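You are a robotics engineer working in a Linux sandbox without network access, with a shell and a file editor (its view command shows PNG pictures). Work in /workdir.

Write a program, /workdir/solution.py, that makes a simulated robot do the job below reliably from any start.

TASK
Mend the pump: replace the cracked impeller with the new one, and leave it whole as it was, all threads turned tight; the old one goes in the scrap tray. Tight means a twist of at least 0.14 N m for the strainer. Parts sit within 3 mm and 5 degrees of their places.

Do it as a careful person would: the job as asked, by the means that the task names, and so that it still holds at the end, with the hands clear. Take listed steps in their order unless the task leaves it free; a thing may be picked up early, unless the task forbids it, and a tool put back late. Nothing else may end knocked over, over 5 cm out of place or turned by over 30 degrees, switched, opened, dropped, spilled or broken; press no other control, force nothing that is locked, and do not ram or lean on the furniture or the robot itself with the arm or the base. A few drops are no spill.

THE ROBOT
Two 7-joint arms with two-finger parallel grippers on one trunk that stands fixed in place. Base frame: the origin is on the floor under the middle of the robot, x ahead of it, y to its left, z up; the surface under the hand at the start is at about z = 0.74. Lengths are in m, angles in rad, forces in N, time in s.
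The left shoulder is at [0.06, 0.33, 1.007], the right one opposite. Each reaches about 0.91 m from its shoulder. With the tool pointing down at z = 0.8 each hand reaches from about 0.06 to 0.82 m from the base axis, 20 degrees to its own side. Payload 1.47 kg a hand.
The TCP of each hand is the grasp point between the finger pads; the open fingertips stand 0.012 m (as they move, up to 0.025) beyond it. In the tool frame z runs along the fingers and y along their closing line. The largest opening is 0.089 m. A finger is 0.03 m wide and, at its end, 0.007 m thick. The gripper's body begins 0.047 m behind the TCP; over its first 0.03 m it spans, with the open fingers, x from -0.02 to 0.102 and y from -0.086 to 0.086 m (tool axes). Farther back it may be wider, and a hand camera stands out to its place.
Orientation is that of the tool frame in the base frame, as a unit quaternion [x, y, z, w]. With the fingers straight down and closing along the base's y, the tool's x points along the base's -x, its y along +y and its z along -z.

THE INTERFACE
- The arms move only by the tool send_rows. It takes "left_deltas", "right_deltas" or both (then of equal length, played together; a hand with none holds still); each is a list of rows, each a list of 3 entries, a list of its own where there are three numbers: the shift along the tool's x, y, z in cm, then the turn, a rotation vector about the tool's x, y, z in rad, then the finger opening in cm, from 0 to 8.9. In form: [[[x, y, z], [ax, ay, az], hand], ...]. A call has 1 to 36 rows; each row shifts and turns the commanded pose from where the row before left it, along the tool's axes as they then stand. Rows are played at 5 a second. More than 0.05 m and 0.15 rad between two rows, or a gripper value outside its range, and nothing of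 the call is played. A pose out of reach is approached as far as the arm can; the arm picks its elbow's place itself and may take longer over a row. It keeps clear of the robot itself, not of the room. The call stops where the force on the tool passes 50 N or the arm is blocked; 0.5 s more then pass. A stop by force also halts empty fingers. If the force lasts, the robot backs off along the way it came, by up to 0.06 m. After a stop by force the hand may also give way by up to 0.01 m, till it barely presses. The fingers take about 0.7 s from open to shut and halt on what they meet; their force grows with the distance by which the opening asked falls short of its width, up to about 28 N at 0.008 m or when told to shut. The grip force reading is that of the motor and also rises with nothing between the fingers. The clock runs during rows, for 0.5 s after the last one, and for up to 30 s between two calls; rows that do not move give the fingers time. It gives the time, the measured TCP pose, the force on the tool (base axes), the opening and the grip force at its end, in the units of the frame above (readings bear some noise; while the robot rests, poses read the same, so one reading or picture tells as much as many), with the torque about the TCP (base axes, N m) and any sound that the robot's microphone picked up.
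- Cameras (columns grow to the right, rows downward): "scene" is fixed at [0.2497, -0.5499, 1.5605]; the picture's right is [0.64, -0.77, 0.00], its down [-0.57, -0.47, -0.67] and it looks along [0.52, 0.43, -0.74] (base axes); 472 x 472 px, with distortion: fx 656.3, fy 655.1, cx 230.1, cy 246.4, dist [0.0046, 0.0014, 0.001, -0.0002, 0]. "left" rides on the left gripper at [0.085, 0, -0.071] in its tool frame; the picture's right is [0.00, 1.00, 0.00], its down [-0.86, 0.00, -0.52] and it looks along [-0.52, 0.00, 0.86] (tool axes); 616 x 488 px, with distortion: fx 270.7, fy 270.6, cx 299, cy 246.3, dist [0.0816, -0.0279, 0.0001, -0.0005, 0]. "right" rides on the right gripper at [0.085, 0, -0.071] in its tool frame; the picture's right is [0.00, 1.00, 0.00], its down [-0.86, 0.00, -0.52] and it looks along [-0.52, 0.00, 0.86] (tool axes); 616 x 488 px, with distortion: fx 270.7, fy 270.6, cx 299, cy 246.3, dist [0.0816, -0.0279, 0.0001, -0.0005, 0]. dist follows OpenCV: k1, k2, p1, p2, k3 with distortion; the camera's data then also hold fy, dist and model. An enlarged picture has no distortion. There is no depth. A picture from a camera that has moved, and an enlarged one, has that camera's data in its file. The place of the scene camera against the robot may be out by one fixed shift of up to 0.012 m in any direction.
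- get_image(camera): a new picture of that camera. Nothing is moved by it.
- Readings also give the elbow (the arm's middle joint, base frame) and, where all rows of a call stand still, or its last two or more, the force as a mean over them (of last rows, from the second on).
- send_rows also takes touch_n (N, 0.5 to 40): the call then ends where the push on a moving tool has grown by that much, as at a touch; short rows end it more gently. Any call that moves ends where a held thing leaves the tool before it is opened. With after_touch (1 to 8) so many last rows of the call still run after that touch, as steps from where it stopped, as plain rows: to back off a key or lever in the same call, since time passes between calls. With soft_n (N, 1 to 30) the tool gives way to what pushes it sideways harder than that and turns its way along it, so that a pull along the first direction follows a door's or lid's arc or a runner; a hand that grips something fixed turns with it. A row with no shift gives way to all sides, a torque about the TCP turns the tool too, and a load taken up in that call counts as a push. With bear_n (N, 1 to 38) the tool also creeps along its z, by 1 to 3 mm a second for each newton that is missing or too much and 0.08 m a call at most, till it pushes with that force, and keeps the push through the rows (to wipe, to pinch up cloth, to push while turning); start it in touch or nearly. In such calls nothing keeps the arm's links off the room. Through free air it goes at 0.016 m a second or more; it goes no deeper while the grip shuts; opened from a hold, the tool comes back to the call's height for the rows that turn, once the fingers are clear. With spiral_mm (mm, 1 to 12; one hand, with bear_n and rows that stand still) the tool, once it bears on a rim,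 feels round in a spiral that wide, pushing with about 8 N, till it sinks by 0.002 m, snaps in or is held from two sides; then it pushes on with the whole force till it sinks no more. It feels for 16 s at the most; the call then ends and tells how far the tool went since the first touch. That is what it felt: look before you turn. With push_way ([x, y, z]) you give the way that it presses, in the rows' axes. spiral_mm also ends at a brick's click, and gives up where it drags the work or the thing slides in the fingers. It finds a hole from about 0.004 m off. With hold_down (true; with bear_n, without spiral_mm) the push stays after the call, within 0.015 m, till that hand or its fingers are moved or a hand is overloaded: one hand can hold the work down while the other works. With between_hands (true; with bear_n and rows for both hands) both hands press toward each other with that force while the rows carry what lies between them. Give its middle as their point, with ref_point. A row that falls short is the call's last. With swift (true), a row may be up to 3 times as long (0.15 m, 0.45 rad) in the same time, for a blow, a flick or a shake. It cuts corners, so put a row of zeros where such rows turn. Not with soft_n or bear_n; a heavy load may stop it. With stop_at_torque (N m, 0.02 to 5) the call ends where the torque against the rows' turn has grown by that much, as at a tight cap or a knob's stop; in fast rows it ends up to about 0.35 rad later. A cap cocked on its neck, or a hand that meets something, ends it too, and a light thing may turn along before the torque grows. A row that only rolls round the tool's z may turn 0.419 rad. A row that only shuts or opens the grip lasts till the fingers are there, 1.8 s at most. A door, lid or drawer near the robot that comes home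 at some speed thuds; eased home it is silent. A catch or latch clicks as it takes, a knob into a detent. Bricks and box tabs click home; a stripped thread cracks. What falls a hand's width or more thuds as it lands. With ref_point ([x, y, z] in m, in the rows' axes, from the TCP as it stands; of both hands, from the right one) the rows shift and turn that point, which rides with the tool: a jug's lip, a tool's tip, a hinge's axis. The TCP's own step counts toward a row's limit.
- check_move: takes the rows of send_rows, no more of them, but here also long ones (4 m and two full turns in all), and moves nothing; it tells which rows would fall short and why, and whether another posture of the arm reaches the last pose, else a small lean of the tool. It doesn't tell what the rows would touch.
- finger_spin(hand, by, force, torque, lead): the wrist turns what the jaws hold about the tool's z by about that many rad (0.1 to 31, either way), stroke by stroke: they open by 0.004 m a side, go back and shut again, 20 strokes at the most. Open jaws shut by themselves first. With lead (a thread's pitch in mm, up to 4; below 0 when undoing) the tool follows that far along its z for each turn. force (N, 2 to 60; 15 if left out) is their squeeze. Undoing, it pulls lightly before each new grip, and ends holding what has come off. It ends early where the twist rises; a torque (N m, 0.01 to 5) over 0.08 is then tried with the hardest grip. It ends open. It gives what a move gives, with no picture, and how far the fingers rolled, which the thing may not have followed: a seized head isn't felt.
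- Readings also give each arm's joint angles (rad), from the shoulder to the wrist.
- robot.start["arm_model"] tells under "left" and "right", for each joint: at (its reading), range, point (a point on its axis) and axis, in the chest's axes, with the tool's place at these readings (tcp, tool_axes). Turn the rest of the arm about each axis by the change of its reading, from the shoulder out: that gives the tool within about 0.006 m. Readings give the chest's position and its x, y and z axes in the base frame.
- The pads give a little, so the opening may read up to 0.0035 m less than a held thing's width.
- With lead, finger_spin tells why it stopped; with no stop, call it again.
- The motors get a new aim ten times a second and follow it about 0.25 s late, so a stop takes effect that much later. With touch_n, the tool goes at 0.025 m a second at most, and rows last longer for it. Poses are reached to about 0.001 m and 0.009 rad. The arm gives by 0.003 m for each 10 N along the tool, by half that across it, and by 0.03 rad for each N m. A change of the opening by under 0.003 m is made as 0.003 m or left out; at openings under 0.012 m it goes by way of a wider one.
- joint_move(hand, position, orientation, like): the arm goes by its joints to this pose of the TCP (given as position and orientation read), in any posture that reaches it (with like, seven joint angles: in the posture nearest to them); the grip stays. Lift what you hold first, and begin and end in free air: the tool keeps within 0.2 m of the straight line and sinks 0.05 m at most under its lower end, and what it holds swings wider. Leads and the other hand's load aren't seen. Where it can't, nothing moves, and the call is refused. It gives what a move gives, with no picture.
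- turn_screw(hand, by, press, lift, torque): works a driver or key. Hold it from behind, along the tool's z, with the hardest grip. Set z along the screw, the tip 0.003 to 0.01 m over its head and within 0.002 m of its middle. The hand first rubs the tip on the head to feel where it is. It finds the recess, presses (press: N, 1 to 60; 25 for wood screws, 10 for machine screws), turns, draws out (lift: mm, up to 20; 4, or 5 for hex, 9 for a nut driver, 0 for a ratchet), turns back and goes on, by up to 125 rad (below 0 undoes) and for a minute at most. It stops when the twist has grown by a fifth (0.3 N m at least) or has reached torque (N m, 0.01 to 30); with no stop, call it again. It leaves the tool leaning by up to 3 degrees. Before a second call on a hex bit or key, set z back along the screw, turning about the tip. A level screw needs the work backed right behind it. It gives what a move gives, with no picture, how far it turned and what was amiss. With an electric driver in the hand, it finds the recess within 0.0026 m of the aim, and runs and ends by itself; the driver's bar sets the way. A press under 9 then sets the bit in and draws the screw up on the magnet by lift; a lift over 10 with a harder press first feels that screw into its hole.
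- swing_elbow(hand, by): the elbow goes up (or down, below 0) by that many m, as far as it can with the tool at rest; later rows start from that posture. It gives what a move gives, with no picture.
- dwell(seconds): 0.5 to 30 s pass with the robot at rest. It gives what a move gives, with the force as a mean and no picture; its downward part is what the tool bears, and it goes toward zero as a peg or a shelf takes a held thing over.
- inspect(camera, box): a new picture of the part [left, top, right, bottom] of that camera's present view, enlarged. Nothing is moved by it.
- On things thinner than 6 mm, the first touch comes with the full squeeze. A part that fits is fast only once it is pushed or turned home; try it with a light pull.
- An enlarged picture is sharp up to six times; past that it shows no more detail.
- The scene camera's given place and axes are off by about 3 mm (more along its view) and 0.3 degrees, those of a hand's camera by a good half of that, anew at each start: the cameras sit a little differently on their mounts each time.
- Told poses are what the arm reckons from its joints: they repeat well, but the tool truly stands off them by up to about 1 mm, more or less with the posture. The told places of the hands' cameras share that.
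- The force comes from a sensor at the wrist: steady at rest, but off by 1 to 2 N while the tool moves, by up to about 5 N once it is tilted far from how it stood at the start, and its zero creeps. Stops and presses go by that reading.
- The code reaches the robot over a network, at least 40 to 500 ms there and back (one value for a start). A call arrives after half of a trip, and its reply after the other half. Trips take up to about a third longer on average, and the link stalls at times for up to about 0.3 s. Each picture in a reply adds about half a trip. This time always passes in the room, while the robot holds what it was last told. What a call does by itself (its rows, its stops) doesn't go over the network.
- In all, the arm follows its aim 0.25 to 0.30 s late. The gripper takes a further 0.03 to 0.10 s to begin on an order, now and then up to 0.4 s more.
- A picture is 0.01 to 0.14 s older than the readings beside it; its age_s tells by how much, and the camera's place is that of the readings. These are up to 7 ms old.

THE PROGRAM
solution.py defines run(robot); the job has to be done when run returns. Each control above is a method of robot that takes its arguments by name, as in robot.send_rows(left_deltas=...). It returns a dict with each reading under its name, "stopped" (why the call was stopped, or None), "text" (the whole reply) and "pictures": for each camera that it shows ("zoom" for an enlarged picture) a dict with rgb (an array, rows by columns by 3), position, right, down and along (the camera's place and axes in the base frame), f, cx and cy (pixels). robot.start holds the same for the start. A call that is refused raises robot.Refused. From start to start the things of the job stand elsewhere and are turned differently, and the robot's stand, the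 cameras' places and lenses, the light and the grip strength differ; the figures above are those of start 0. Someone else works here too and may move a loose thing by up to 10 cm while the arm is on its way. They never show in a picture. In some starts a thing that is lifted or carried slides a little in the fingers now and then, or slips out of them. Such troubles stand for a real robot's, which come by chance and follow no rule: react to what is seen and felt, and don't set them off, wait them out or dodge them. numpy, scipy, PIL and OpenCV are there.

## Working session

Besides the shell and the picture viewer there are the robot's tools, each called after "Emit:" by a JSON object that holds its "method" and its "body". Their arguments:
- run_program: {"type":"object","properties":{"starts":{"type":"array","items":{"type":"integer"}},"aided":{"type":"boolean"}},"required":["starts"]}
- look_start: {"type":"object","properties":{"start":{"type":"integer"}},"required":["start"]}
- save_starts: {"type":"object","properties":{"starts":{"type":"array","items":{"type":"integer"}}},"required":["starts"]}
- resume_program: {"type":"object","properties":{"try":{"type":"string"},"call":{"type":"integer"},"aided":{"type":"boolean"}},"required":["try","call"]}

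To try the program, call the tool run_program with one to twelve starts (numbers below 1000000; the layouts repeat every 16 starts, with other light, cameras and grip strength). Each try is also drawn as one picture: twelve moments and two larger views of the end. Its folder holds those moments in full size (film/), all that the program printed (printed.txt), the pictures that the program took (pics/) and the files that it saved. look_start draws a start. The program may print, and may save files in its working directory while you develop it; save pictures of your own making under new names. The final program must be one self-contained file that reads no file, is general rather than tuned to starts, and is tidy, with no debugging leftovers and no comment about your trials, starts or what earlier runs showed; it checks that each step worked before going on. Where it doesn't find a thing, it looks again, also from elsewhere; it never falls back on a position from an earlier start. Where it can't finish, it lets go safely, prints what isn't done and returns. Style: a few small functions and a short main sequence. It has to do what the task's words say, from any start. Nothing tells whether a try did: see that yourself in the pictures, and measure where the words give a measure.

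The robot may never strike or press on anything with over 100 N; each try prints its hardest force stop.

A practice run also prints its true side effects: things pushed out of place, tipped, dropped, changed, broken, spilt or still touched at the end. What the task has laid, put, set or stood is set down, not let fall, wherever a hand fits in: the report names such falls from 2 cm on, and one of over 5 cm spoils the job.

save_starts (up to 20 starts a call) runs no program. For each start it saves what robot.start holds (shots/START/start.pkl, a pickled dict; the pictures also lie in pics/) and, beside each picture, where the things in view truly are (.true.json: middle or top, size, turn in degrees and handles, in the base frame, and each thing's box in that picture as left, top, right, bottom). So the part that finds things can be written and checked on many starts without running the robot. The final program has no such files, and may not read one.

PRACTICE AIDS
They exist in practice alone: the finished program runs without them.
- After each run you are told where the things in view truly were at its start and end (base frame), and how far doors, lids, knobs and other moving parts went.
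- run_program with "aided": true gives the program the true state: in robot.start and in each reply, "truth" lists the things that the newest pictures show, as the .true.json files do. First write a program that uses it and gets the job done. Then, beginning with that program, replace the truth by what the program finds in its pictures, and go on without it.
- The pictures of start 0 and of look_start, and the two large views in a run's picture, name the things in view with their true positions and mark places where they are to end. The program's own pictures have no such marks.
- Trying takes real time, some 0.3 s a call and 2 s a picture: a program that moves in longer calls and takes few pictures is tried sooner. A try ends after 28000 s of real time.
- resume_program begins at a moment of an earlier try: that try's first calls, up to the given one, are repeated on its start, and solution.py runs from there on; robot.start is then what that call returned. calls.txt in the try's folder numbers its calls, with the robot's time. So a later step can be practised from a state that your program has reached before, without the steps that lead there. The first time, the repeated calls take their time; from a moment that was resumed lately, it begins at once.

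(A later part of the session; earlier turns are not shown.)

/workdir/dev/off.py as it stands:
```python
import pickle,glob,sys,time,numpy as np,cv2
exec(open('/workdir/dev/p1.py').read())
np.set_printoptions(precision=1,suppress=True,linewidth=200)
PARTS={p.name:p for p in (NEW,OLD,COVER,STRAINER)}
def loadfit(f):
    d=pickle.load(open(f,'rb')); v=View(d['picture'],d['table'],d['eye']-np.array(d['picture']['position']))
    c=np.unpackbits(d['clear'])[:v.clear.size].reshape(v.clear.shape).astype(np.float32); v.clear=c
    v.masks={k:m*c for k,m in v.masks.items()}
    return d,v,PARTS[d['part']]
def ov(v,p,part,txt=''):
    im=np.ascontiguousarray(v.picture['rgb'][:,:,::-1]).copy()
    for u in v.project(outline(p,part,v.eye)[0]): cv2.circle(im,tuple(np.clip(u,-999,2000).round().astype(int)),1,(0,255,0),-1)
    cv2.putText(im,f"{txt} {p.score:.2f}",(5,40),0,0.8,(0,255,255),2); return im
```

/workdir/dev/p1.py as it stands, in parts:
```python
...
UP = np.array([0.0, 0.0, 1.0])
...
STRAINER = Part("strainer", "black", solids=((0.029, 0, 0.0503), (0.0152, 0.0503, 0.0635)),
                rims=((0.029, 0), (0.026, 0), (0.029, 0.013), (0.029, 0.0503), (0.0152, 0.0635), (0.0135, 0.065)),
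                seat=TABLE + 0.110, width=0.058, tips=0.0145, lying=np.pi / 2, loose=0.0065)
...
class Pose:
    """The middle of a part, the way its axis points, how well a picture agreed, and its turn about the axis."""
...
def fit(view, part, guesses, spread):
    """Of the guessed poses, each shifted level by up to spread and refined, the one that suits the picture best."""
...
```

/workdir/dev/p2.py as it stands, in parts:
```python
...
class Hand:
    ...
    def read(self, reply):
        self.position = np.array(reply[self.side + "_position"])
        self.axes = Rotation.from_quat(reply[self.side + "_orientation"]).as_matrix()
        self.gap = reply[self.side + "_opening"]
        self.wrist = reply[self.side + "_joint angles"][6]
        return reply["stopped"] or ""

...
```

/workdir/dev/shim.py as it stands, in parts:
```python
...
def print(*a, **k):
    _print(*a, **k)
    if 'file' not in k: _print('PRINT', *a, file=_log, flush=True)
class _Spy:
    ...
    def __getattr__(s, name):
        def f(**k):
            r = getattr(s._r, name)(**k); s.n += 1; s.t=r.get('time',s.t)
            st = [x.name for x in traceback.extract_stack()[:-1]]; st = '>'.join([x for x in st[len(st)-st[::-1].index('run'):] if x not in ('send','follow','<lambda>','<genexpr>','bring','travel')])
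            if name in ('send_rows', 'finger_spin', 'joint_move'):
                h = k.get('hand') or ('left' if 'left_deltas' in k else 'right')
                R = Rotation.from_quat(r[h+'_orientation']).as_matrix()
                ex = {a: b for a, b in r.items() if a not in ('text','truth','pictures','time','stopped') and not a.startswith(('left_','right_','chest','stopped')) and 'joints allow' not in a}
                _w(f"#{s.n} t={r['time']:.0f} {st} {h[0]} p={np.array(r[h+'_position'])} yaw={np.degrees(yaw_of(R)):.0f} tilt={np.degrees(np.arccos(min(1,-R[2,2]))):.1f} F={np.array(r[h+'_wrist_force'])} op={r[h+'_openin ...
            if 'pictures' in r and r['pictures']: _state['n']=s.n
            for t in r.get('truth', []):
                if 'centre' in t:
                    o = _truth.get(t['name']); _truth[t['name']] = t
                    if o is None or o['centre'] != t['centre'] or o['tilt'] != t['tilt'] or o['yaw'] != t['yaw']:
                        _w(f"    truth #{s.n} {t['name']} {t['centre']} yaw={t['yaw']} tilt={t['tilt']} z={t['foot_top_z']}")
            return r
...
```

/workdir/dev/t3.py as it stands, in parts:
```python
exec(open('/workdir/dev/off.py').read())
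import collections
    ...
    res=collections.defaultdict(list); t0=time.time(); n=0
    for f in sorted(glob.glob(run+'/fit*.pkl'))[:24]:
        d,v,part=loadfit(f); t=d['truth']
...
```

```bash
cd /workdir && grep -v "^    truth" runs/013_start26/log.txt | cut -c1-215 | sed 's/F=\[[^]]*\] //' | head -75
```

```text
#1 t=1 get_ready>straighten l p=[0.377  0.1083 1.0921] yaw=11 tilt=0.1 op=0.0889 gf=0.1 q=[ 0.6 -0.3 -0.   2.  -0.   1.5 -2.3]  
#2 t=4 get_ready>straighten r p=[ 0.4146 -0.2784  1.1439] yaw=-38 tilt=0.3 op=0.0889 gf=0.1 q=[ 0.2 -0.4 -0.1  1.9 -0.   1.6 -2.3]  
    fit1 #6 strainer [ 0.6194 -0.093   0.8824] axis=[-0.01 -0.    1.  ] score=0.78 err=[-0.5751 -2.9648 -0.5645] tilt=0
#7 t=8 get_ready>find_pump>visit>cross l p=[0.3    0.3606 1.1207] yaw=36 tilt=0.1 op=0.0889 gf=0.2 q=[ 0.4 -0.8 -0.3  2.2 -0.2  1.7 -2.4]  
#8 t=11 get_ready>find_pump>visit>cross r p=[ 0.6194 -0.0925  1.0079] yaw=-67 tilt=0.4 op=0.0889 gf=0.0 q=[ 0.4  0.5  0.   1.3 -0.   1.4 -1.6]  
#9 t=14 get_ready>find_pump>visit>feel r p=[ 0.6178 -0.0927  0.957 ] yaw=-67 tilt=0.2 op=0.0889 gf=0.1 q=[ 0.4  0.5  0.1  1.4 -0.   1.2 -1.6]  
    fit2 #11 strainer [ 0.621  -0.0895  0.8817] axis=[-0.01  0.01  1.  ] score=0.74 err=[ 0.9951  0.466  -1.2657] tilt=0
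#12 t=16 get_ready>find_pump>visit>feel r p=[ 0.6212 -0.0898  0.9578] yaw=-67 tilt=0.2 op=0.0889 gf=0.0 q=[ 0.4  0.5  0.1  1.4 -0.   1.3 -1.6]  
    fit3 #14 strainer [ 0.6212 -0.0898  0.8819] axis=[-0.    0.01  1.  ] score=0.74 err=[ 1.1703  0.1722 -1.0985] tilt=0
#15 t=24 get_ready>find_pump>visit>cross r p=[ 0.6214 -0.0899  0.9604] yaw=113 tilt=0.1 op=0.0889 gf=0.0 q=[ 0.7  0.5 -0.4  1.4  0.2  1.3  1.4]  
#16 t=24 get_ready>find_pump>visit>feel r p=[ 0.6213 -0.0899  0.9582] yaw=113 tilt=0.1 op=0.0889 gf=0.1 q=[ 0.7  0.5 -0.4  1.4  0.2  1.3  1.4]  
    fit4 #18 strainer [ 0.6206 -0.0913  0.8805] axis=[-0. -0.  1.] score=0.67 err=[ 0.6119 -1.2879 -2.4776] tilt=0
#22 t=33 take_off>pick>approach>visit>cross r p=[ 0.6214 -0.0904  0.9597] yaw=-40 tilt=0.4 op=0.0821 gf=0.0 q=[ 0.3  0.5  0.1  1.4 -0.1  1.2 -2. ]  
#23 t=34 take_off>pick>approach>visit>feel r p=[ 0.6204 -0.0896  0.9573] yaw=-40 tilt=0.3 op=0.0821 gf=0.0 q=[ 0.3  0.5  0.1  1.4 -0.1  1.3 -2. ]  
    fit5 #25 strainer [ 0.6209 -0.0904  0.8827] axis=[-0.01  0.01  1.  ] score=0.76 err=[ 0.9134 -0.3901 -0.3024] tilt=0
#26 t=41 take_off>pick>feel r p=[ 0.6205 -0.0896  0.8855] yaw=-40 tilt=0.3 op=0.0821 gf=0.0 q=[ 0.3  0.6  0.1  1.5 -0.1  1.1 -2. ]  
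#27 t=103 take_off>pick>spin r p=[ 0.6205 -0.0898  0.8912] yaw=10 tilt=0.3 op=0.0714 gf=0.1 q=[-0.   0.6  0.5  1.5 -0.3  1.1 -2.7]  {'fingers rolled': -13.439, 'strokes': 5}
#28 t=134 take_off>pick>spin r p=[ 0.6199 -0.0901  0.8993] yaw=20 tilt=0.3 op=0.0574 gf=23.7 q=[-0.1  0.6  0.6  1.5 -0.4  1.1 -2.9] STOP it has come off its thread and is still held {'fingers roll
#29 t=135 take_off>pick>set_opening>wait r p=[ 0.6198 -0.0901  0.8991] yaw=20 tilt=0.3 op=0.0574 gf=24.0 q=[-0.1  0.6  0.6  1.5 -0.4  1.1 -2.9]  
#30 t=138 take_off>set_aside>cross>rise r p=[ 0.6194 -0.0904  0.9488] yaw=20 tilt=0.3 op=0.0574 gf=24.3 q=[-0.1  0.6  0.6  1.4 -0.3  1.3 -2.9]  
#31 t=141 take_off>set_aside>cross r p=[ 0.6852 -0.2837  0.8006] yaw=-36 tilt=0.2 op=0.0574 gf=23.5 q=[-0.2  0.7  0.3  1.5 -0.3  0.9 -2.3]  
#32 t=145 take_off>set_aside>put_down>feel r p=[ 0.6848 -0.2848  0.7781] yaw=-36 tilt=0.3 op=0.0574 gf=22.8 q=[-0.2  0.8  0.3  1.5 -0.3  0.9 -2.3] STOP stopped in row 14 (right hand): the force on th
#33 t=146 take_off>set_aside>put_down>let_go>release>set_opening>wait r p=[ 0.6849 -0.2849  0.778 ] yaw=-36 tilt=0.3 op=0.0794 gf=0.1 q=[-0.2  0.8  0.3  1.5 -0.3  0.9 -2.3]  
#34 t=147 take_off>set_aside>put_down>let_go>rise r p=[ 0.685  -0.2846  0.8478] yaw=-36 tilt=0.3 op=0.0794 gf=0.0 q=[-0.2  0.7  0.4  1.5 -0.3  1.  -2.3]  
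    fit6 #36 strainer [ 0.686  -0.2854  0.7725] axis=[-0.01  0.01  1.  ] score=0.72 err=[ 1.0453 -0.3639  0.4884] tilt=0
#37 t=150 take_off>pick>approach>visit>cross>rise r p=[ 0.6844 -0.2848  0.8859] yaw=-36 tilt=0.2 op=0.0714 gf=0.1 q=[-0.2  0.6  0.4  1.4 -0.2  1.1 -2.3]  
#38 t=152 take_off>pick>approach>visit>cross r p=[ 0.6217 -0.0906  0.9428] yaw=-6 tilt=0.3 op=0.0714 gf=0.1 q=[-0.   0.6  0.6  1.4 -0.3  1.2 -2.5]  
#39 t=153 take_off>pick>approach>visit>feel r p=[ 0.6212 -0.0902  0.9401] yaw=-6 tilt=0.2 op=0.0714 gf=0.1 q=[-0.   0.6  0.6  1.4 -0.3  1.2 -2.5]  
    fit7 #41 pump cover [ 0.622  -0.0905  0.8774] axis=[-0.  0.  1.] score=0.88 err=[ 2.0237 -0.534  -0.6465] tilt=0
#42 t=158 take_off>pick>feel r p=[ 0.6227 -0.0909  0.8953] yaw=-6 tilt=0.3 op=0.0714 gf=0.1 q=[-0.   0.6  0.5  1.5 -0.3  1.1 -2.4]  
#43 t=160 take_off>pick>set_opening>wait r p=[ 0.6228 -0.091   0.8953] yaw=-6 tilt=0.4 op=0.0483 gf=23.8 q=[-0.   0.6  0.5  1.5 -0.3  1.1 -2.4]  
#44 t=162 take_off>set_aside>cross>rise r p=[ 0.6221 -0.0904  0.9443] yaw=-6 tilt=0.4 op=0.0483 gf=23.9 q=[-0.   0.6  0.6  1.4 -0.3  1.2 -2.5]  
#45 t=166 take_off>set_aside>cross r p=[0.5359 0.0637 0.821 ] yaw=-23 tilt=0.3 op=0.0483 gf=23.4 q=[ 0.3  0.7  0.5  1.5 -0.4  1.  -1.8]  
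#46 t=172 take_off>set_aside>put_down>feel r p=[0.5355 0.0637 0.7733] yaw=-23 tilt=0.2 op=0.0483 gf=23.9 q=[ 0.3  0.8  0.5  1.6 -0.4  0.9 -1.8] STOP stopped in row 26 (right hand): the force on th
#47 t=173 take_off>set_aside>put_down>let_go>release>set_opening>wait r p=[0.5355 0.0637 0.7733] yaw=-23 tilt=0.3 op=0.0703 gf=0.0 q=[ 0.3  0.8  0.5  1.6 -0.4  0.9 -1.8]  
#48 t=174 take_off>set_aside>put_down>let_go>rise r p=[0.5356 0.0633 0.8185] yaw=-23 tilt=0.2 op=0.0703 gf=0.0 q=[ 0.3  0.7  0.5  1.5 -0.4  1.  -1.8]  
    fit8 #50 pump cover [0.5342 0.0641 0.7555] axis=[0. 0. 1.] score=0.87 err=[ 1.2398  0.1428 -0.5312] tilt=0
#51 t=177 throw_out>pick>approach>visit>cross>rise r p=[0.5348 0.0633 0.8834] yaw=-23 tilt=0.2 op=0.0384 gf=0.0 q=[ 0.3  0.6  0.5  1.5 -0.3  1.1 -1.8]  
#52 t=180 throw_out>pick>approach>visit>cross r p=[ 0.6222 -0.0898  0.9421] yaw=-40 tilt=0.2 op=0.0384 gf=0.1 q=[ 0.1  0.5  0.5  1.4 -0.2  1.2 -1.9]  
#53 t=181 throw_out>pick>approach>visit>feel r p=[ 0.6207 -0.0914  0.9327] yaw=-40 tilt=0.6 op=0.0384 gf=0.1 q=[ 0.1  0.5  0.4  1.4 -0.3  1.2 -1.9]  
    fit9 #55 cracked impeller [ 0.6216 -0.0909  0.8784] axis=[-0.02  0.    1.  ] score=0.67 err=[ 1.629  -0.9393 -0.5733] tilt=0
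#56 t=184 throw_out>pick>feel r p=[ 0.6207 -0.0898  0.9059] yaw=-40 tilt=0.1 op=0.0384 gf=0.0 q=[ 0.1  0.6  0.4  1.5 -0.3  1.1 -1.9]  
#57 t=186 throw_out>pick>set_opening>wait r p=[ 0.6211 -0.0902  0.9064] yaw=-40 tilt=0.1 op=0.0148 gf=23.1 q=[ 0.1  0.6  0.4  1.5 -0.3  1.1 -1.9]  
#58 t=188 throw_out>scrap>set_aside>cross>rise r p=[ 0.6207 -0.0899  0.945 ] yaw=-40 tilt=0.1 op=0.0148 gf=23.9 q=[ 0.1  0.5  0.5  1.4 -0.2  1.2 -1.9]  
#59 t=191 throw_out>scrap>set_aside>cross r p=[ 0.4689 -0.0189  0.8098] yaw=-26 tilt=0.1 op=0.0148 gf=24.0 q=[ 0.1  0.4  0.5  2.  -0.3  0.8 -1.8]  
#60 t=196 throw_out>scrap>set_aside>put_down>feel r p=[ 0.469  -0.0188  0.7785] yaw=-26 tilt=0.1 op=0.0148 gf=23.8 q=[ 0.2  0.5  0.5  2.1 -0.4  0.7 -1.8] STOP stopped in row 19 (right hand): the f
#61 t=197 throw_out>scrap>set_aside>put_down>let_go>release>set_opening>wait r p=[ 0.469  -0.0188  0.7785] yaw=-26 tilt=0.1 op=0.0369 gf=0.0 q=[ 0.2  0.5  0.5  2.1 -0.4  0.7 -1.8]  
#62 t=198 throw_out>scrap>set_aside>put_down>let_go>rise r p=[ 0.4693 -0.0192  0.8049] yaw=-26 tilt=0.1 op=0.0369 gf=0.0 q=[ 0.1  0.4  0.5  2.  -0.3  0.7 -1.8]  
    fit10 #64 cracked impeller [ 0.4683 -0.0182  0.7519] axis=[ 0.05 -0.01  1.  ] score=0.62 err=[0.2882 0.8244 0.9486] tilt=0
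#65 t=202 throw_out>pick>approach>visit>cross>rise r p=[ 0.4688 -0.0192  0.9293] yaw=-26 tilt=0.0 op=0.0369 gf=0.1 q=[ 0.1  0.2  0.6  1.9 -0.1  1.  -1.9]  
#66 t=206 throw_out>pick>approach>visit>cross r p=[ 0.3016 -0.3598  1.1209] yaw=-35 tilt=0.2 op=0.0369 gf=0.0 q=[-0.2 -0.8  0.   2.2  0.   1.7 -2.7]  
#67 t=211 throw_out>pick>approach>visit>cross l p=[ 0.4678 -0.019   0.9121] yaw=11 tilt=0.4 op=0.0384 gf=0.0 q=[ 0.7  0.3  0.   1.8 -0.   1.  -2.2]  
#68 t=216 throw_out>pick>approach>visit>feel l p=[ 0.4681 -0.0183  0.8041] yaw=11 tilt=0.2 op=0.0384 gf=0.1 q=[ 0.7  0.4  0.1  2.  -0.   0.7 -2.2]  
    fit11 #70 cracked impeller [ 0.4683 -0.019   0.7513] axis=[0.02 0.01 1.  ] score=0.63 err=[ 0.2869 -0.0434  0.3129] tilt=0
#71 t=220 throw_out>pick>feel l p=[ 0.4678 -0.0194  0.7803] yaw=11 tilt=0.2 op=0.0384 gf=0.1 q=[ 0.7  0.5  0.1  2.  -0.   0.7 -2.2]  
#72 t=221 throw_out>pick>set_opening>wait l p=[ 0.4678 -0.0194  0.7806] yaw=11 tilt=0.2 op=0.0148 gf=23.8 q=[ 0.7  0.5  0.1  2.  -0.   0.7 -2.2]  
#73 t=223 throw_out>scrap>cross>rise l p=[ 0.4673 -0.0193  0.8054] yaw=11 tilt=0.2 op=0.0148 gf=23.7 q=[ 0.7  0.4  0.1  2.  -0.   0.7 -2.2]  
#74 t=227 throw_out>scrap>cross l p=[0.6792 0.1184 0.8054] yaw=10 tilt=0.0 op=0.0144 gf=23.1 q=[ 0.3  0.8 -0.   1.3  0.   1.  -2.6]  
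#76 t=231 throw_out>scrap>put_down>feel l p=[0.6772 0.12   0.7839] yaw=10 tilt=0.2 op=0.0144 gf=24.2 q=[ 0.3  0.8  0.   1.4 -0.   1.  -2.6] STOP stopped in row 14 (left hand): the force on the too
#77 t=232 throw_out>scrap>put_down>let_go>release>set_opening>wait l p=[0.6772 0.1199 0.7839] yaw=10 tilt=0.2 op=0.0369 gf=0.0 q=[ 0.3  0.8  0.   1.4 -0.   1.  -2.6]  
#78 t=233 throw_out>scrap>put_down>let_go>rise l p=[0.6769 0.1208 0.8088] yaw=10 tilt=0.2 op=0.0369 gf=0.1 q=[ 0.3  0.8  0.   1.3 -0.   1.  -2.6]  
    fit12 #80 cracked impeller [0.6801 0.1196 0.7526] axis=[0.02 0.01 1.  ] score=0.70 err=[ 2.0998  0.6042 -2.4402] tilt=0
#81 t=236 put_on>is_seated>find>viewpoints>rise l p=[0.6775 0.1204 0.9594] yaw=10 tilt=0.3 op=0.0369 gf=0.0 q=[ 0.3  0.7  0.   1.1 -0.   1.4 -2.6]  
    fit13 #85 new impeller [ 0.604  -0.2253  0.7512] axis=[0.02 0.02 1.  ] score=0.78 err=[ 0.0226 -4.3458  0.2423] tilt=0
#86 t=243 put_on>pick>approach>visit>cross l p=[0.2993 0.3606 1.1206] yaw=36 tilt=0.3 op=0.0369 gf=0.0 q=[ 0.1 -0.8 -0.2  2.2 -0.1  1.7 -2.5]  
#87 t=250 put_on>pick>approach>visit>cross r p=[ 0.6034 -0.2262  0.9551] yaw=101 tilt=0.5 op=0.0399 gf=0.1 q=[-0.5  0.4  0.8  1.7 -0.3  1.2  1.8]  
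#88 t=257 put_on>pick>approach>visit>feel r p=[ 0.6034 -0.2255  0.8045] yaw=102 tilt=0.4 op=0.0399 gf=0.1 q=[-0.4  0.6  0.7  1.9 -0.5  0.8  1.9]  
    fit14 #90 new impeller [ 0.6054 -0.2199  0.7495] axis=[-0.    0.02  1.  ] score=0.78 err=[ 1.3724  1.1477 -1.4573] tilt=0
#91 t=260 put_on>pick>approach>visit>cross>rise r p=[ 0.6031 -0.226   0.8757] yaw=102 tilt=0.3 op=0.0399 gf=0.0 q=[-0.4  0.5  0.7  1.8 -0.3  1.   1.8]  
#92 t=261 put_on>pick>approach>visit>cross r p=[ 0.606  -0.2212  0.8752] yaw=90 tilt=0.2 op=0.0399 gf=0.0 q=[-0.4  0.5  0.7  1.8 -0.3  1.   2. ]  
#93 t=264 put_on>pick>approach>visit>feel r p=[ 0.6054 -0.2208  0.8043] yaw=90 tilt=0.3 op=0.0399 gf=0.0 q=[-0.3  0.6  0.6  1.8 -0.4  0.8  2. ]  
    fit15 #95 new impeller [ 0.6055 -0.2201  0.7502] axis=[0.   0.01 1.  ] score=0.75 err=[ 1.5449  0.9143 -0.7954] tilt=0
#96 t=268 put_on>pick>feel r p=[ 0.6056 -0.2209  0.7805] yaw=90 tilt=0.3 op=0.0399 gf=0.2 q=[-0.3  0.6  0.6  1.9 -0.5  0.8  2.1]  
#97 t=269 put_on>pick>set_opening>wait r p=[ 0.6056 -0.2209  0.7804] yaw=90 tilt=0.3 op=0.0144 gf=24.0 q=[-0.3  0.6  0.6  1.9 -0.5  0.8  2.1]  
#98 t=273 put_on>mount>cross>rise r p=[ 0.6054 -0.2212  0.8739] yaw=90 tilt=0.3 op=0.0144 gf=23.2 q=[-0.4  0.5  0.7  1.8 -0.3  1.   2. ]  
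```

```bash
cd /workdir && awk '/slipped/{f=1} f' runs/013_start27/log.txt | cut -c1-200 | sed 's/q=\[[^]]*\] //' | head -40; grep -B8 slipped runs/013_start27/log.txt | cut -c1-200
```

```text
PRINT the pump cover slipped out of the fingers; trying again
#100 t=289 put_on>is_seated>find>viewpoints>rise r p=[ 0.589  -0.1402  0.9599] yaw=-143 tilt=0.4 F=[ 0.2  0.1 -0.2] op=0.0 gf=20.6  
    truth #100 pump cover [0.577, -0.224, 0.763] yaw=-156.0 tilt=90 z=[0.73, 0.796]
    fit17 #104 pump cover [ 0.5783 -0.2237  0.7618] axis=[ 0.4  -0.92 -0.  ] score=0.84 err=[ 1.3414  0.3335 -1.236 ] tilt=90
#105 t=297 put_on>pick>approach>visit>cross r p=[ 0.5793 -0.2218  0.9183] yaw=113 tilt=25.3 F=[ 0.  -0.4  0.4] op=0.0724 gf=0.1  
#106 t=301 put_on>pick>approach>visit>feel r p=[ 0.5796 -0.2219  0.8267] yaw=114 tilt=24.9 F=[ 0.1 -0.4  0.3] op=0.0724 gf=0.0  
    fit18 #108 pump cover [ 0.5775 -0.2225  0.7608] axis=[ 0.4  -0.91  0.01] score=0.84 err=[ 0.5024  1.4626 -2.1962] tilt=90
#109 t=308 put_on>pick>feel r p=[ 0.5751 -0.2165  0.7714] yaw=113 tilt=25.3 F=[ 0.3 -0.4  0.5] op=0.0724 gf=0.0  
#110 t=310 put_on>pick>set_opening>wait r p=[ 0.575  -0.217   0.7712] yaw=114 tilt=25.2 F=[ 0.2 -0.4  0.5] op=0.0484 gf=28.1  
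    truth #110 pump cover [0.577, -0.224, 0.763] yaw=-157.0 tilt=90 z=[0.73, 0.796]
#111 t=312 put_on>mount>set_aside>cross>rise r p=[ 0.5753 -0.2172  0.8015] yaw=114 tilt=25.3 F=[ 0.1 -0.2  0.1] op=0.0484 gf=27.6  
    truth #111 pump cover [0.577, -0.224, 0.794] yaw=-157.0 tilt=90 z=[0.761, 0.827]
#112 t=319 put_on>mount>set_aside>cross r p=[ 0.5458 -0.334   0.7971] yaw=-120 tilt=57.0 F=[ 0.5  1.5 -0.8] op=0.0484 gf=27.1  
    truth #112 pump cover [0.55, -0.326, 0.794] yaw=-8.0 tilt=58 z=[0.757, 0.83]
#113 t=323 put_on>mount>set_aside>put_down>feel r p=[ 0.5448 -0.3337  0.7717] yaw=-119 tilt=57.5 F=[0.6 1.4 0.1] op=0.0484 gf=28.1 STOP stopped in row 15 (right 
    truth #113 pump cover [0.549, -0.326, 0.768] yaw=-8.0 tilt=58 z=[0.732, 0.805]
#114 t=324 put_on>mount>set_aside>put_down>let_go>release>set_opening>wait r p=[ 0.5448 -0.3337  0.7717] yaw=-119 tilt=57.5 F=[ 0.6  1.4 -0.6] op=0.0704 gf=0.1  
    truth #114 pump cover [0.553, -0.319, 0.763] yaw=-30.0 tilt=90 z=[0.73, 0.796]
#115 t=325 put_on>mount>set_aside>put_down>let_go>rise r p=[ 0.5454 -0.3338  0.8181] yaw=-119 tilt=57.5 F=[ 0.8  1.3 -0.6] op=0.0704 gf=0.1  
    fit19 #117 pump cover [ 0.5539 -0.3187  0.7608] axis=[0.5  0.87 0.  ] score=0.83 err=[ 0.9181  0.2772 -2.1813] tilt=90
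#118 t=328 put_on>pick>approach>visit>cross>rise r p=[ 0.5453 -0.3338  0.8551] yaw=-120 tilt=57.4 F=[ 0.8  1.4 -0.8] op=0.0732 gf=0.1  
#119 t=331 put_on>pick>approach>visit>cross r p=[ 0.5544 -0.32    0.8517] yaw=-120 tilt=0.1 F=[ 0.3  0.2 -0.2] op=0.0732 gf=0.1  
#120 t=333 put_on>pick>approach>visit>feel r p=[ 0.5527 -0.3184  0.8259] yaw=-120 tilt=0.3 F=[0.2 0.4 0. ] op=0.0732 gf=0.1  
    fit20 #122 pump cover [ 0.553  -0.3188  0.7615] axis=[ 0.5   0.87 -0.  ] score=0.83 err=[ 0.      0.1984 -1.534 ] tilt=90
#123 t=339 put_on>pick>feel r p=[ 0.5541 -0.3168  0.7676] yaw=-120 tilt=0.5 F=[0.1 0.3 0.1] op=0.0732 gf=0.1  
#124 t=341 put_on>pick>set_opening>wait r p=[ 0.5541 -0.3168  0.7676] yaw=-120 tilt=0.5 F=[ 0.1  0.1 -0.1] op=0.048 gf=27.7  
    truth #124 pump cover [0.553, -0.318, 0.763] yaw=-31.0 tilt=90 z=[0.73, 0.796]
#125 t=343 put_on>mount>set_aside>cross>rise r p=[ 0.5541 -0.317   0.7924] yaw=-120 tilt=0.6 F=[ 0.2  0.2 -0.2] op=0.048 gf=28.2  
    truth #125 pump cover [0.553, -0.318, 0.788] yaw=-31.0 tilt=90 z=[0.755, 0.821]
#126 t=346 put_on>mount>set_aside>cross r p=[ 0.5491 -0.3267  0.7947] yaw=-120 tilt=57.3 F=[ 0.5  1.3 -0.8] op=0.048 gf=27.7  
    truth #126 pump cover [0.55, -0.324, 0.792] yaw=3.0 tilt=33 z=[0.76, 0.823]
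#127 t=349 put_on>mount>set_aside>put_down>feel r p=[ 0.5488 -0.3286  0.77  ] yaw=-120 tilt=57.2 F=[0.5 1.3 0. ] op=0.048 gf=27.5 STOP stopped in row 14 (right h
    truth #127 pump cover [0.549, -0.326, 0.767] yaw=3.0 tilt=33 z=[0.735, 0.798]
#128 t=351 put_on>mount>set_aside>put_down>let_go>release>set_opening>wait r p=[ 0.5488 -0.3286  0.7699] yaw=-120 tilt=57.1 F=[ 0.6  1.4 -0.4] op=0.0704 gf=0.1  
    truth #128 pump cover [0.548, -0.329, 0.756] yaw=7.0 tilt=0 z=[0.74, 0.773]
#129 t=352 put_on>mount>set_aside>put_down>let_go>rise r p=[ 0.5479 -0.3286  0.8182] yaw=-120 tilt=57.1 F=[ 0.5  1.5 -0.6] op=0.0704 gf=0.1  
    fit21 #131 pump cover [ 0.5487 -0.329   0.7548] axis=[0.01 0.01 1.  ] score=0.93 err=[ 0.6903  0.0003 -1.1548] tilt=0
Traceback (most recent call last):
  File "solution.py", line 1051, in run
    try: _run(_Spy(robot))
#96 t=281 put_on>pick>feel r p=[ 0.5637 -0.1703  0.7737] yaw=-171 tilt=0.4 F=[0.2 0.1 0. ] op=0.0716 gf=0.2 q=[ 0.3  0.5  0.   2.  -0.   0.7  0.2]  
#97 t=283 put_on>pick>set_opening>wait r p=[ 0.5636 -0.1704  0.7736] yaw=-172 tilt=0.4 F=[0.2 0.  0. ] op=0.048 gf=27.2 q=[ 0.3  0.5  0.   2.  -0.   0.7  0.2]  
    truth #97 pump cover [0.564, -0.171, 0.757] yaw=-164.0 tilt=0 z=[0.74, 0.773]
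#98 t=286 put_on>mount>cross>rise r p=[ 0.5635 -0.1697  0.8166] yaw=-172 tilt=0.4 F=[ 0.3  0.2 -0.4] op=0.048 gf=27.8 q=[ 0.3  0.4  0.   2.  -0.   0.8  0.2]  
    truth #98 pump cover [0.564, -0.17, 0.799] yaw=-164.0 tilt=0 z=[0.783, 0.816]
#99 t=287 put_on>mount>cross r p=[ 0.5895 -0.1403  0.8707] yaw=-143 tilt=0.3 F=[ 0.3  0.4 -0.8] op=0.0028 gf=3.2 q=[ 0.2  0.4  0.1  1.8 -0.1  0.9 -0.2] STOP stopped in row 5 (right hand): the held thi
    truth #99 pump cover [0.579, -0.224, 0.764] yaw=-156.0 tilt=90 z=[0.731, 0.796]
PRINT the pump cover slipped out of the fingers; trying again
```

```bash
cd /workdir && cat > dev/t6.py <<'EOF'
exec(open('/workdir/dev/off.py').read())
import collections
from multiprocessing import Pool
def scaled(part,k,kh=1):
    return replace(part,solids=tuple((r*k,a*kh,b*kh) for r,a,b in part.solids),rims=tuple((r*k,h*kh) for r,h in part.rims))
VAR={'s1':lambda p:p,'s1.008':lambda p:scaled(p,1.008),'s1.015':lambda p:scaled(p,1.015)}
def job(run):
    res=collections.defaultdict(list)
    for f in sorted(glob.glob(run+'/fit*.pkl'))[:24]:
        d,v,part=loadfit(f); t=d['truth']
        if not t or np.linalg.norm(d['found'][0]-t['centre'])>0.02 or t['tilt']>1: continue
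        true=np.array(t['centre'],float)
        if np.linalg.norm(true-v.eye)>0.25: continue
        z=t['foot_top_z'][0]
        if min(abs(z-k) for k in(0.74,0.744,part.seat))>0.0005: continue
        true[2]=z+part.height/2
        for name,fn in VAR.items():
            if part is not STRAINER and name!='s1': continue
            p=fit(v,fn(part),[Pose(true+dz*UP,UP) for dz in(-.003,0,.003)],0.006)
            res[part.name[:3]+name[1:]].append([p.score*100,(p.centre-true)[2]*1e3])
    ref=np.median(res['pum1'],0)[1]
    return {k:(np.median(r,0)[0],np.median(r,0)[1]-ref,np.ptp(r,axis=0)[1]) for k,r in res.items()}
with Pool(4) as P: out=P.map(job,sorted(glob.glob('runs/012_*'))[:10])
for k in out[0]: print(k,np.mean([o[k] for o in out if k in o],0),np.std([o[k] for o in out if k in o],0))
EOF
nproc; time python3 dev/t6.py
```

```text
2
str1 [72.3  1.2  0.6] [1.  0.3 0.2]
str1.008 [72.1  0.4  0.7] [1.  0.3 0.1]
str1.015 [71.9 -0.4  0.7] [1.  0.3 0.1]
pum1 [86.9  0.   0.6] [1.2 0.  0.3]
cra1 [68.5  0.2  1.3] [2.4 1.  1.6]
new1 [73.1 -0.4  0.6] [2.7 0.4 0.5]
real	0m55.552s
user	1m44.754s
sys	0m3.024s
```

```bash
cd /workdir && for s in 4 6; do echo == $s; grep -B4 -A22 slipped runs/013_start$s/log.txt | cut -c1-170 | sed 's/q=\[[^]]*\] //;s/F=\[[^]]*\] //'; done; grep -h -B1 -A3 "has_slid\|mount>feel" runs/013_start26/log.txt | cut -c1-170 | sed 's/q=\[[^]]*\] //' | head -40
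```

```text
== 4
#76 t=218 put_on>pick>set_opening>wait r p=[ 0.4723 -0.1823  0.7802] yaw=-32 tilt=0.3 op=0.0147 gf=28.3  
    truth #76 new impeller [0.473, -0.183, 0.752] yaw=-25.0 tilt=0 z=[0.74, 0.763]
#77 t=219 put_on>mount>cross>rise r p=[ 0.4723 -0.1826  0.8196] yaw=-31 tilt=0.2 op=0.0 gf=22.8 STOP stopped in 
    truth #77 new impeller [0.467, -0.183, 0.751] yaw=-31.0 tilt=0 z=[0.74, 0.763]
PRINT the new impeller slipped out of the fingers; trying again
#78 t=222 put_on>is_seated>find>viewpoints>rise r p=[ 0.4725 -0.182   0.9598] yaw=-32 tilt=0.3 op=0.0 gf=22.9  
    fit13 #82 new impeller [ 0.4653 -0.1818  0.7504] axis=[0.01 0.01 1.  ] score=0.80 err=[-1.6662  1.2297 -0.6277] tilt=0
#83 t=226 put_on>pick>approach>visit>cross r p=[ 0.4649 -0.183   0.9561] yaw=-9 tilt=0.2 op=0.0389 gf=0.1  
#84 t=233 put_on>pick>approach>visit>feel r p=[ 0.4643 -0.1836  0.8043] yaw=-8 tilt=0.3 op=0.0389 gf=0.0  
    fit14 #86 new impeller [ 0.468  -0.1842  0.7493] axis=[0.01 0.01 1.  ] score=0.76 err=[ 0.9763 -1.2135 -1.667 ] tilt=0
#87 t=237 put_on>pick>feel r p=[ 0.467  -0.1838  0.7795] yaw=-8 tilt=0.3 op=0.0389 gf=0.1  
#88 t=238 put_on>pick>set_opening>wait r p=[ 0.467  -0.1839  0.7796] yaw=-8 tilt=0.2 op=0.0147 gf=28.2  
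    truth #88 new impeller [0.467, -0.184, 0.752] yaw=-31.0 tilt=0 z=[0.74, 0.763]
#89 t=242 put_on>mount>cross>rise r p=[ 0.4668 -0.1839  0.8732] yaw=-8 tilt=0.2 op=0.0147 gf=27.8  
    truth #89 new impeller [0.467, -0.184, 0.845] yaw=-31.0 tilt=0 z=[0.834, 0.857]
#90 t=246 put_on>mount>cross r p=[ 0.6708 -0.1403  0.9455] yaw=-68 tilt=0.3 op=0.0147 gf=27.9  
    truth #90 new impeller [0.67, -0.14, 0.917] yaw=-91.0 tilt=0 z=[0.906, 0.929]
    fit15 #92 new impeller [ 0.6709 -0.1423  0.9146] axis=[ 0.03 -0.02  1.  ] score=0.67 err=[ 0.9171 -2.2631 -2.3743] tilt=0
#93 t=247 put_on>mount>cross>rise r p=[ 0.6702 -0.1405  0.9489] yaw=-68 tilt=0.3 op=0.0147 gf=28.1  
    truth #93 new impeller [0.67, -0.14, 0.921] yaw=-91.0 tilt=0 z=[0.909, 0.932]
#94 t=249 put_on>mount>cross r p=[ 0.6681 -0.1381  0.9486] yaw=-69 tilt=1.9 op=0.0147 gf=28.0  
    truth #94 new impeller [0.668, -0.139, 0.92] yaw=-91.0 tilt=2 z=[0.908, 0.933]
    truth #95 new impeller [0.669, -0.139, 0.921] yaw=-91.0 tilt=2 z=[0.909, 0.933]
    truth #96 new impeller [0.669, -0.139, 0.92] yaw=-91.0 tilt=2 z=[0.908, 0.932]
    fit16 #96 new impeller [ 0.6692 -0.1403  0.9186] axis=[-0.01  0.02  1.  ] score=0.67 err=[ 0.1585 -1.2974 -1.4291] tilt=2
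#97 t=250 put_on>mount>feel r p=[ 0.6685 -0.1379  0.9484] yaw=-69 tilt=1.9 op=0.0147 gf=27.6  
    truth #97 new impeller [0.669, -0.138, 0.92] yaw=-91.0 tilt=2 z=[0.908, 0.933]
== 6
#57 t=186 throw_out>pick>feel l p=[0.5712 0.0108 0.9044] yaw=20 tilt=0.3 op=0.0383 gf=0.0  
#58 t=187 throw_out>pick>set_opening>wait l p=[0.5711 0.0108 0.9056] yaw=20 tilt=0.3 op=0.0145 gf=25.4  
#59 t=189 throw_out>scrap>cross>rise l p=[0.5705 0.0109 0.9353] yaw=20 tilt=0.3 op=0.0 gf=21.5 STOP stopped in r
    truth #59 cracked impeller [0.57, 0.01, 0.879] yaw=-86.0 tilt=0 z=[0.868, 0.891]
PRINT the cracked impeller slipped out of the fingers; trying again
#60 t=190 throw_out>find>viewpoints>rise l p=[0.5707 0.0111 0.9599] yaw=19 tilt=0.3 op=0.0 gf=20.8  
    fit10 #64 cracked impeller [0.5706 0.0107 0.8606] axis=[ 0.1   0.04 -0.99] score=0.52 err=[  0.5604   0.7456 -18.4372] tilt=0
    fit11 #65 cracked impeller [ 0.7458 -0.0801  0.7412] axis=[ 0.93 -0.09 -0.37] score=0.07 err=[ 175.8369  -90.0508 -137.7909] tilt=0
    fit12 #66 cracked impeller [0.5708 0.0107 0.8773] axis=[-0. -0.  1.] score=0.74 err=[ 0.7639  0.6857 -1.6541] tilt=0
#67 t=196 throw_out>pick>approach>visit>feel l p=[0.5699 0.0108 0.9325] yaw=20 tilt=0.2 op=0.0389 gf=0.1  
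    fit13 #69 cracked impeller [0.5702 0.0109 0.8784] axis=[-0.01  0.    1.  ] score=0.66 err=[ 0.2346  0.8859 -0.6213] tilt=0
#70 t=200 throw_out>pick>feel l p=[0.5696 0.0099 0.9077] yaw=20 tilt=0.3 op=0.0389 gf=0.0  
#71 t=202 throw_out>pick>set_opening>wait l p=[0.5696 0.0099 0.9076] yaw=20 tilt=0.3 op=0.0145 gf=26.3  
    truth #71 cracked impeller [0.57, 0.01, 0.88] yaw=-86.0 tilt=1 z=[0.868, 0.892]
#72 t=204 throw_out>scrap>cross>rise l p=[0.5696 0.01   0.9471] yaw=20 tilt=0.3 op=0.0145 gf=25.9  
    truth #72 cracked impeller [0.57, 0.01, 0.919] yaw=-86.0 tilt=1 z=[0.907, 0.931]
#73 t=207 throw_out>scrap>cross l p=[0.564  0.1963 0.8216] yaw=117 tilt=0.3 op=0.0145 gf=26.0  
    truth #73 cracked impeller [0.564, 0.197, 0.795] yaw=10.0 tilt=1 z=[0.784, 0.807]
#75 t=211 throw_out>scrap>set_aside>cross l p=[0.5206 0.3435 0.8062] yaw=133 tilt=0.1 op=0.0145 gf=25.8  
    truth #75 cracked impeller [0.52, 0.344, 0.78] yaw=27.0 tilt=1 z=[0.768, 0.791]
#76 t=215 throw_out>scrap>set_aside>put_down>feel l p=[0.5204 0.3438 0.7782] yaw=133 tilt=0.1 op=0.0145 gf=25.6 
    truth #76 cracked impeller [0.52, 0.344, 0.752] yaw=27.0 tilt=0 z=[0.74, 0.763]
#77 t=216 throw_out>scrap>set_aside>put_down>let_go>release>set_opening>wait l p=[0.5204 0.3438 0.7782] yaw=134 tilt=0.1 op=0.0363 gf=0.0 q=[-0.1  0.3  0.
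    truth #77 cracked impeller [0.52, 0.344, 0.751] yaw=27.0 tilt=0 z=[0.74, 0.763]
#78 t=217 throw_out>scrap>set_aside>put_down>let_go>rise l p=[0.5203 0.3438 0.8045] yaw=134 tilt=0.1 op=0.0363 gf=0.0 q=[-0.1  0.2  0.1  2.3 -0.   0.6 
    fit14 #80 cracked impeller [0.5191 0.3452 0.7491] axis=[0.   0.01 1.  ] score=0.71 err=[-0.8769  1.1725 -1.8678] tilt=0
#81 t=220 throw_out>scrap>find_tray>viewpoints>rise l p=[0.5202 0.3437 0.9595] yaw=134 tilt=0.1 op=0.0363 gf=0.0 q=[-0.1 -0.   0.1  2.1  0.   1.1 -0.8]
    fit16 #101 new impeller [ 0.6227 -0.0923  0.9145] axis=[ 0.03 -0.    1.  ] score=0.21 err=[ 2.6608 -1.3282 -1.4559] tilt=1
#102 t=283 put_on>mount>feel r p=[ 0.6213 -0.0905  0.9458] yaw=-22 tilt=0.6 F=[-0.1 -0.3  0. ] op=0.0144 gf=23.8  
    truth #102 new impeller [0.621, -0.09, 0.917] yaw=-90.0 tilt=1 z=[0.905, 0.928]
#103 t=290 put_on>mount>feel r p=[ 0.621  -0.0903  0.9098] yaw=-22 tilt=0.2 F=[-0.6  0.   0.3] op=0.0144 gf=23.7  
    truth #103 new impeller [0.62, -0.09, 0.88] yaw=-90.0 tilt=0 z=[0.869, 0.892]
#104 t=292 put_on>mount>feel r p=[ 0.6209 -0.0898  0.9087] yaw=-22 tilt=0.3 F=[-1.6 -1.1  5. ] op=0.0144 gf=24.0  
    truth #104 new impeller [0.62, -0.09, 0.879] yaw=-90.0 tilt=0 z=[0.868, 0.891]
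#105 t=294 put_on>mount>let_go>release>set_opening>wait r p=[ 0.6209 -0.0899  0.9086] yaw=-22 tilt=0.2 F=[ 0.1 -0.3  0.2] op=0.0369 gf=0.0 q=[-0.4  1.   1.3  1.4 -0.9  1.
#106 t=295 put_on>mount>let_go>rise r p=[ 0.6208 -0.0902  0.9298] yaw=-22 tilt=0.2 F=[-0.1 -0.2 -0.1] op=0.0369 gf=0.1  
--
    fit19 #119 pump cover [ 0.6217 -0.0896  0.9252] axis=[-0.01  0.    1.  ] score=0.87 err=[ 1.7122 -0.6135 -0.8254] tilt=0
#120 t=317 put_on>mount>feel r p=[ 0.6208 -0.0901  0.9441] yaw=-50 tilt=0.1 F=[ 0.1  0.  -0.1] op=0.0483 gf=24.1  
    truth #120 pump cover [0.619, -0.089, 0.926] yaw=-134.0 tilt=0 z=[0.909, 0.943]
#121 t=325 put_on>mount>feel r p=[ 0.6213 -0.0906  0.908 ] yaw=-50 tilt=0.1 F=[-0.1 -0.3  0.2] op=0.0483 gf=24.1  
    truth #121 pump cover [0.619, -0.089, 0.89] yaw=-134.0 tilt=0 z=[0.873, 0.907]
#122 t=329 put_on>mount>feel r p=[ 0.6216 -0.0912  0.8965] yaw=-50 tilt=0.2 F=[-0.8 -1.7  5.2] op=0.0483 gf=23.9  
    truth #122 pump cover [0.62, -0.09, 0.878] yaw=-134.0 tilt=0 z=[0.862, 0.895]
#123 t=330 put_on>mount>let_go>release>set_opening>wait r p=[ 0.6216 -0.0912  0.8965] yaw=-50 tilt=0.1 F=[ 0.  -0.2  0.2] op=0.0703 gf=0.0 q=[-0.4  0.9  1.2  1.5 -0.9  1.
#124 t=332 put_on>mount>let_go>rise r p=[ 0.6213 -0.0914  0.9367] yaw=-50 tilt=0.1 F=[ 0.1 -0.2  0.2] op=0.0703 gf=0.2  
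--
    fit22 #137 strainer [ 0.6219 -0.0891  0.9449] axis=[0.   0.01 1.  ] score=0.63 err=[ 0.8508 -0.0883 -0.1266] tilt=1
#138 t=355 close_up>screw_on>mount>feel r p=[ 0.6208 -0.0897  0.9478] yaw=-40 tilt=0.3 F=[ 0.1 -0.4 -0.2] op=0.0585 gf=23.5  
    truth #138 strainer [0.619, -0.088, 0.945] yaw=-79.0 tilt=0 z=[0.912, 0.977]
#139 t=362 close_up>screw_on>mount>feel r p=[ 0.6207 -0.0902  0.9115] yaw=-40 tilt=0.3 F=[-0.2 -0.2  0.1] op=0.0585 gf=23.7  
    truth #139 strainer [0.619, -0.089, 0.908] yaw=-79.0 tilt=0 z=[0.876, 0.941]
#140 t=367 close_up>screw_on>mount>feel r p=[ 0.6213 -0.0892  0.8975] yaw=-40 tilt=0.6 F=[-0.4 -0.4  1. ] op=0.0585 gf=23.5 STOP st
    truth #140 strainer [0.619, -0.088, 0.894] yaw=-79.0 tilt=1 z=[0.861, 0.927]
#141 t=368 close_up>screw_on>mount>let_go>release>set_opening>wait r p=[ 0.6213 -0.0892  0.8974] yaw=-40 tilt=0.6 F=[-0.3 -0.3  0.2] op=0.0806 gf=0.0 q=[-0.4  0.9  1.2  1
    truth #141 strainer [0.62, -0.09, 0.889] yaw=-80.0 tilt=0 z=[0.856, 0.921]
```

```bash
cd /workdir && grep -B12 -A12 "is not where" runs/013_start6/log.txt | cut -c1-170 | sed 's/q=\[[^]]*\] //;s/F=\[[^]]*\] //'; python3 dev/slides.py 2>/dev/null | tail -5; ls runs/013_start6/pics | sed -n 28,40p
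```

```text
#76 t=215 throw_out>scrap>set_aside>put_down>feel l p=[0.5204 0.3438 0.7782] yaw=133 tilt=0.1 op=0.0145 gf=25.6 
    truth #76 cracked impeller [0.52, 0.344, 0.752] yaw=27.0 tilt=0 z=[0.74, 0.763]
#77 t=216 throw_out>scrap>set_aside>put_down>let_go>release>set_opening>wait l p=[0.5204 0.3438 0.7782] yaw=134 tilt=0.1 op=0.0363 gf=0.0 q=[-0.1  0.3  0.
    truth #77 cracked impeller [0.52, 0.344, 0.751] yaw=27.0 tilt=0 z=[0.74, 0.763]
#78 t=217 throw_out>scrap>set_aside>put_down>let_go>rise l p=[0.5203 0.3438 0.8045] yaw=134 tilt=0.1 op=0.0363 gf=0.0 q=[-0.1  0.2  0.1  2.3 -0.   0.6 
    fit14 #80 cracked impeller [0.5191 0.3452 0.7491] axis=[0.   0.01 1.  ] score=0.71 err=[-0.8769  1.1725 -1.8678] tilt=0
#81 t=220 throw_out>scrap>find_tray>viewpoints>rise l p=[0.5202 0.3437 0.9595] yaw=134 tilt=0.1 op=0.0363 gf=0.0 q=[-0.1 -0.   0.1  2.1  0.   1.1 -0.8]
#85 t=225 throw_out>pick>approach>visit>cross l p=[0.5208 0.3432 0.9599] yaw=53 tilt=0.2 op=0.0396 gf=0.0  
#86 t=232 throw_out>pick>approach>visit>feel l p=[0.5209 0.3438 0.8051] yaw=54 tilt=0.2 op=0.0396 gf=0.1  
    truth #86 cracked impeller [0.459, 0.332, 0.752] yaw=27.0 tilt=0 z=[0.74, 0.763]
    truth #87 cracked impeller [0.434, 0.327, 0.751] yaw=29.0 tilt=0 z=[0.74, 0.763]
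    fit15 #88 cracked impeller [0.5037 0.3588 0.7706] axis=[-0.58 -0.6  -0.55] score=0.00 err=[69.7169 31.8086 19.5567] tilt=0
PRINT the cracked impeller is not where it was thought to be; trying again
#89 t=235 throw_out>find>viewpoints>rise l p=[0.5195 0.3443 0.9603] yaw=54 tilt=0.2 op=0.0396 gf=0.0  
    fit16 #93 cracked impeller [0.4343 0.3272 0.751 ] axis=[-0.    0.01  1.  ] score=0.80 err=[0.3409 0.1706 0.0313] tilt=0
#94 t=240 throw_out>pick>approach>visit>cross l p=[0.4344 0.3267 0.9171] yaw=51 tilt=0.3 op=0.0396 gf=0.1  
#95 t=245 throw_out>pick>approach>visit>feel l p=[0.4353 0.327  0.8042] yaw=51 tilt=0.4 op=0.0396 gf=0.0  
    fit17 #97 cracked impeller [0.4327 0.3265 0.7521] axis=[0.01 0.02 1.  ] score=0.66 err=[-1.2972 -0.4511  1.1253] tilt=0
#98 t=249 throw_out>pick>feel l p=[0.4324 0.3262 0.7798] yaw=51 tilt=0.1 op=0.0396 gf=0.1  
#99 t=251 throw_out>pick>set_opening>wait l p=[0.4323 0.3263 0.78  ] yaw=51 tilt=0.1 op=0.0149 gf=25.8  
    truth #99 cracked impeller [0.434, 0.327, 0.752] yaw=28.0 tilt=1 z=[0.74, 0.764]
#100 t=253 throw_out>scrap>cross>rise l p=[0.432  0.3267 0.8049] yaw=51 tilt=0.1 op=0.0149 gf=25.3  
    truth #100 cracked impeller [0.433, 0.328, 0.777] yaw=28.0 tilt=1 z=[0.765, 0.788]
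#101 t=256 throw_out>scrap>cross l p=[0.5626 0.197  0.8219] yaw=48 tilt=0.3 op=0.0149 gf=26.1  
    truth #101 cracked impeller [0.564, 0.198, 0.794] yaw=26.0 tilt=1 z=[0.782, 0.805]
021_left.png
022_right.json
022_right.png
023_scene.json
023_scene.png
027_left.json
027_left.png
028_zoom.json
028_zoom.png
044_left.json
044_left.png
045_zoom.json
045_zoom.png
```

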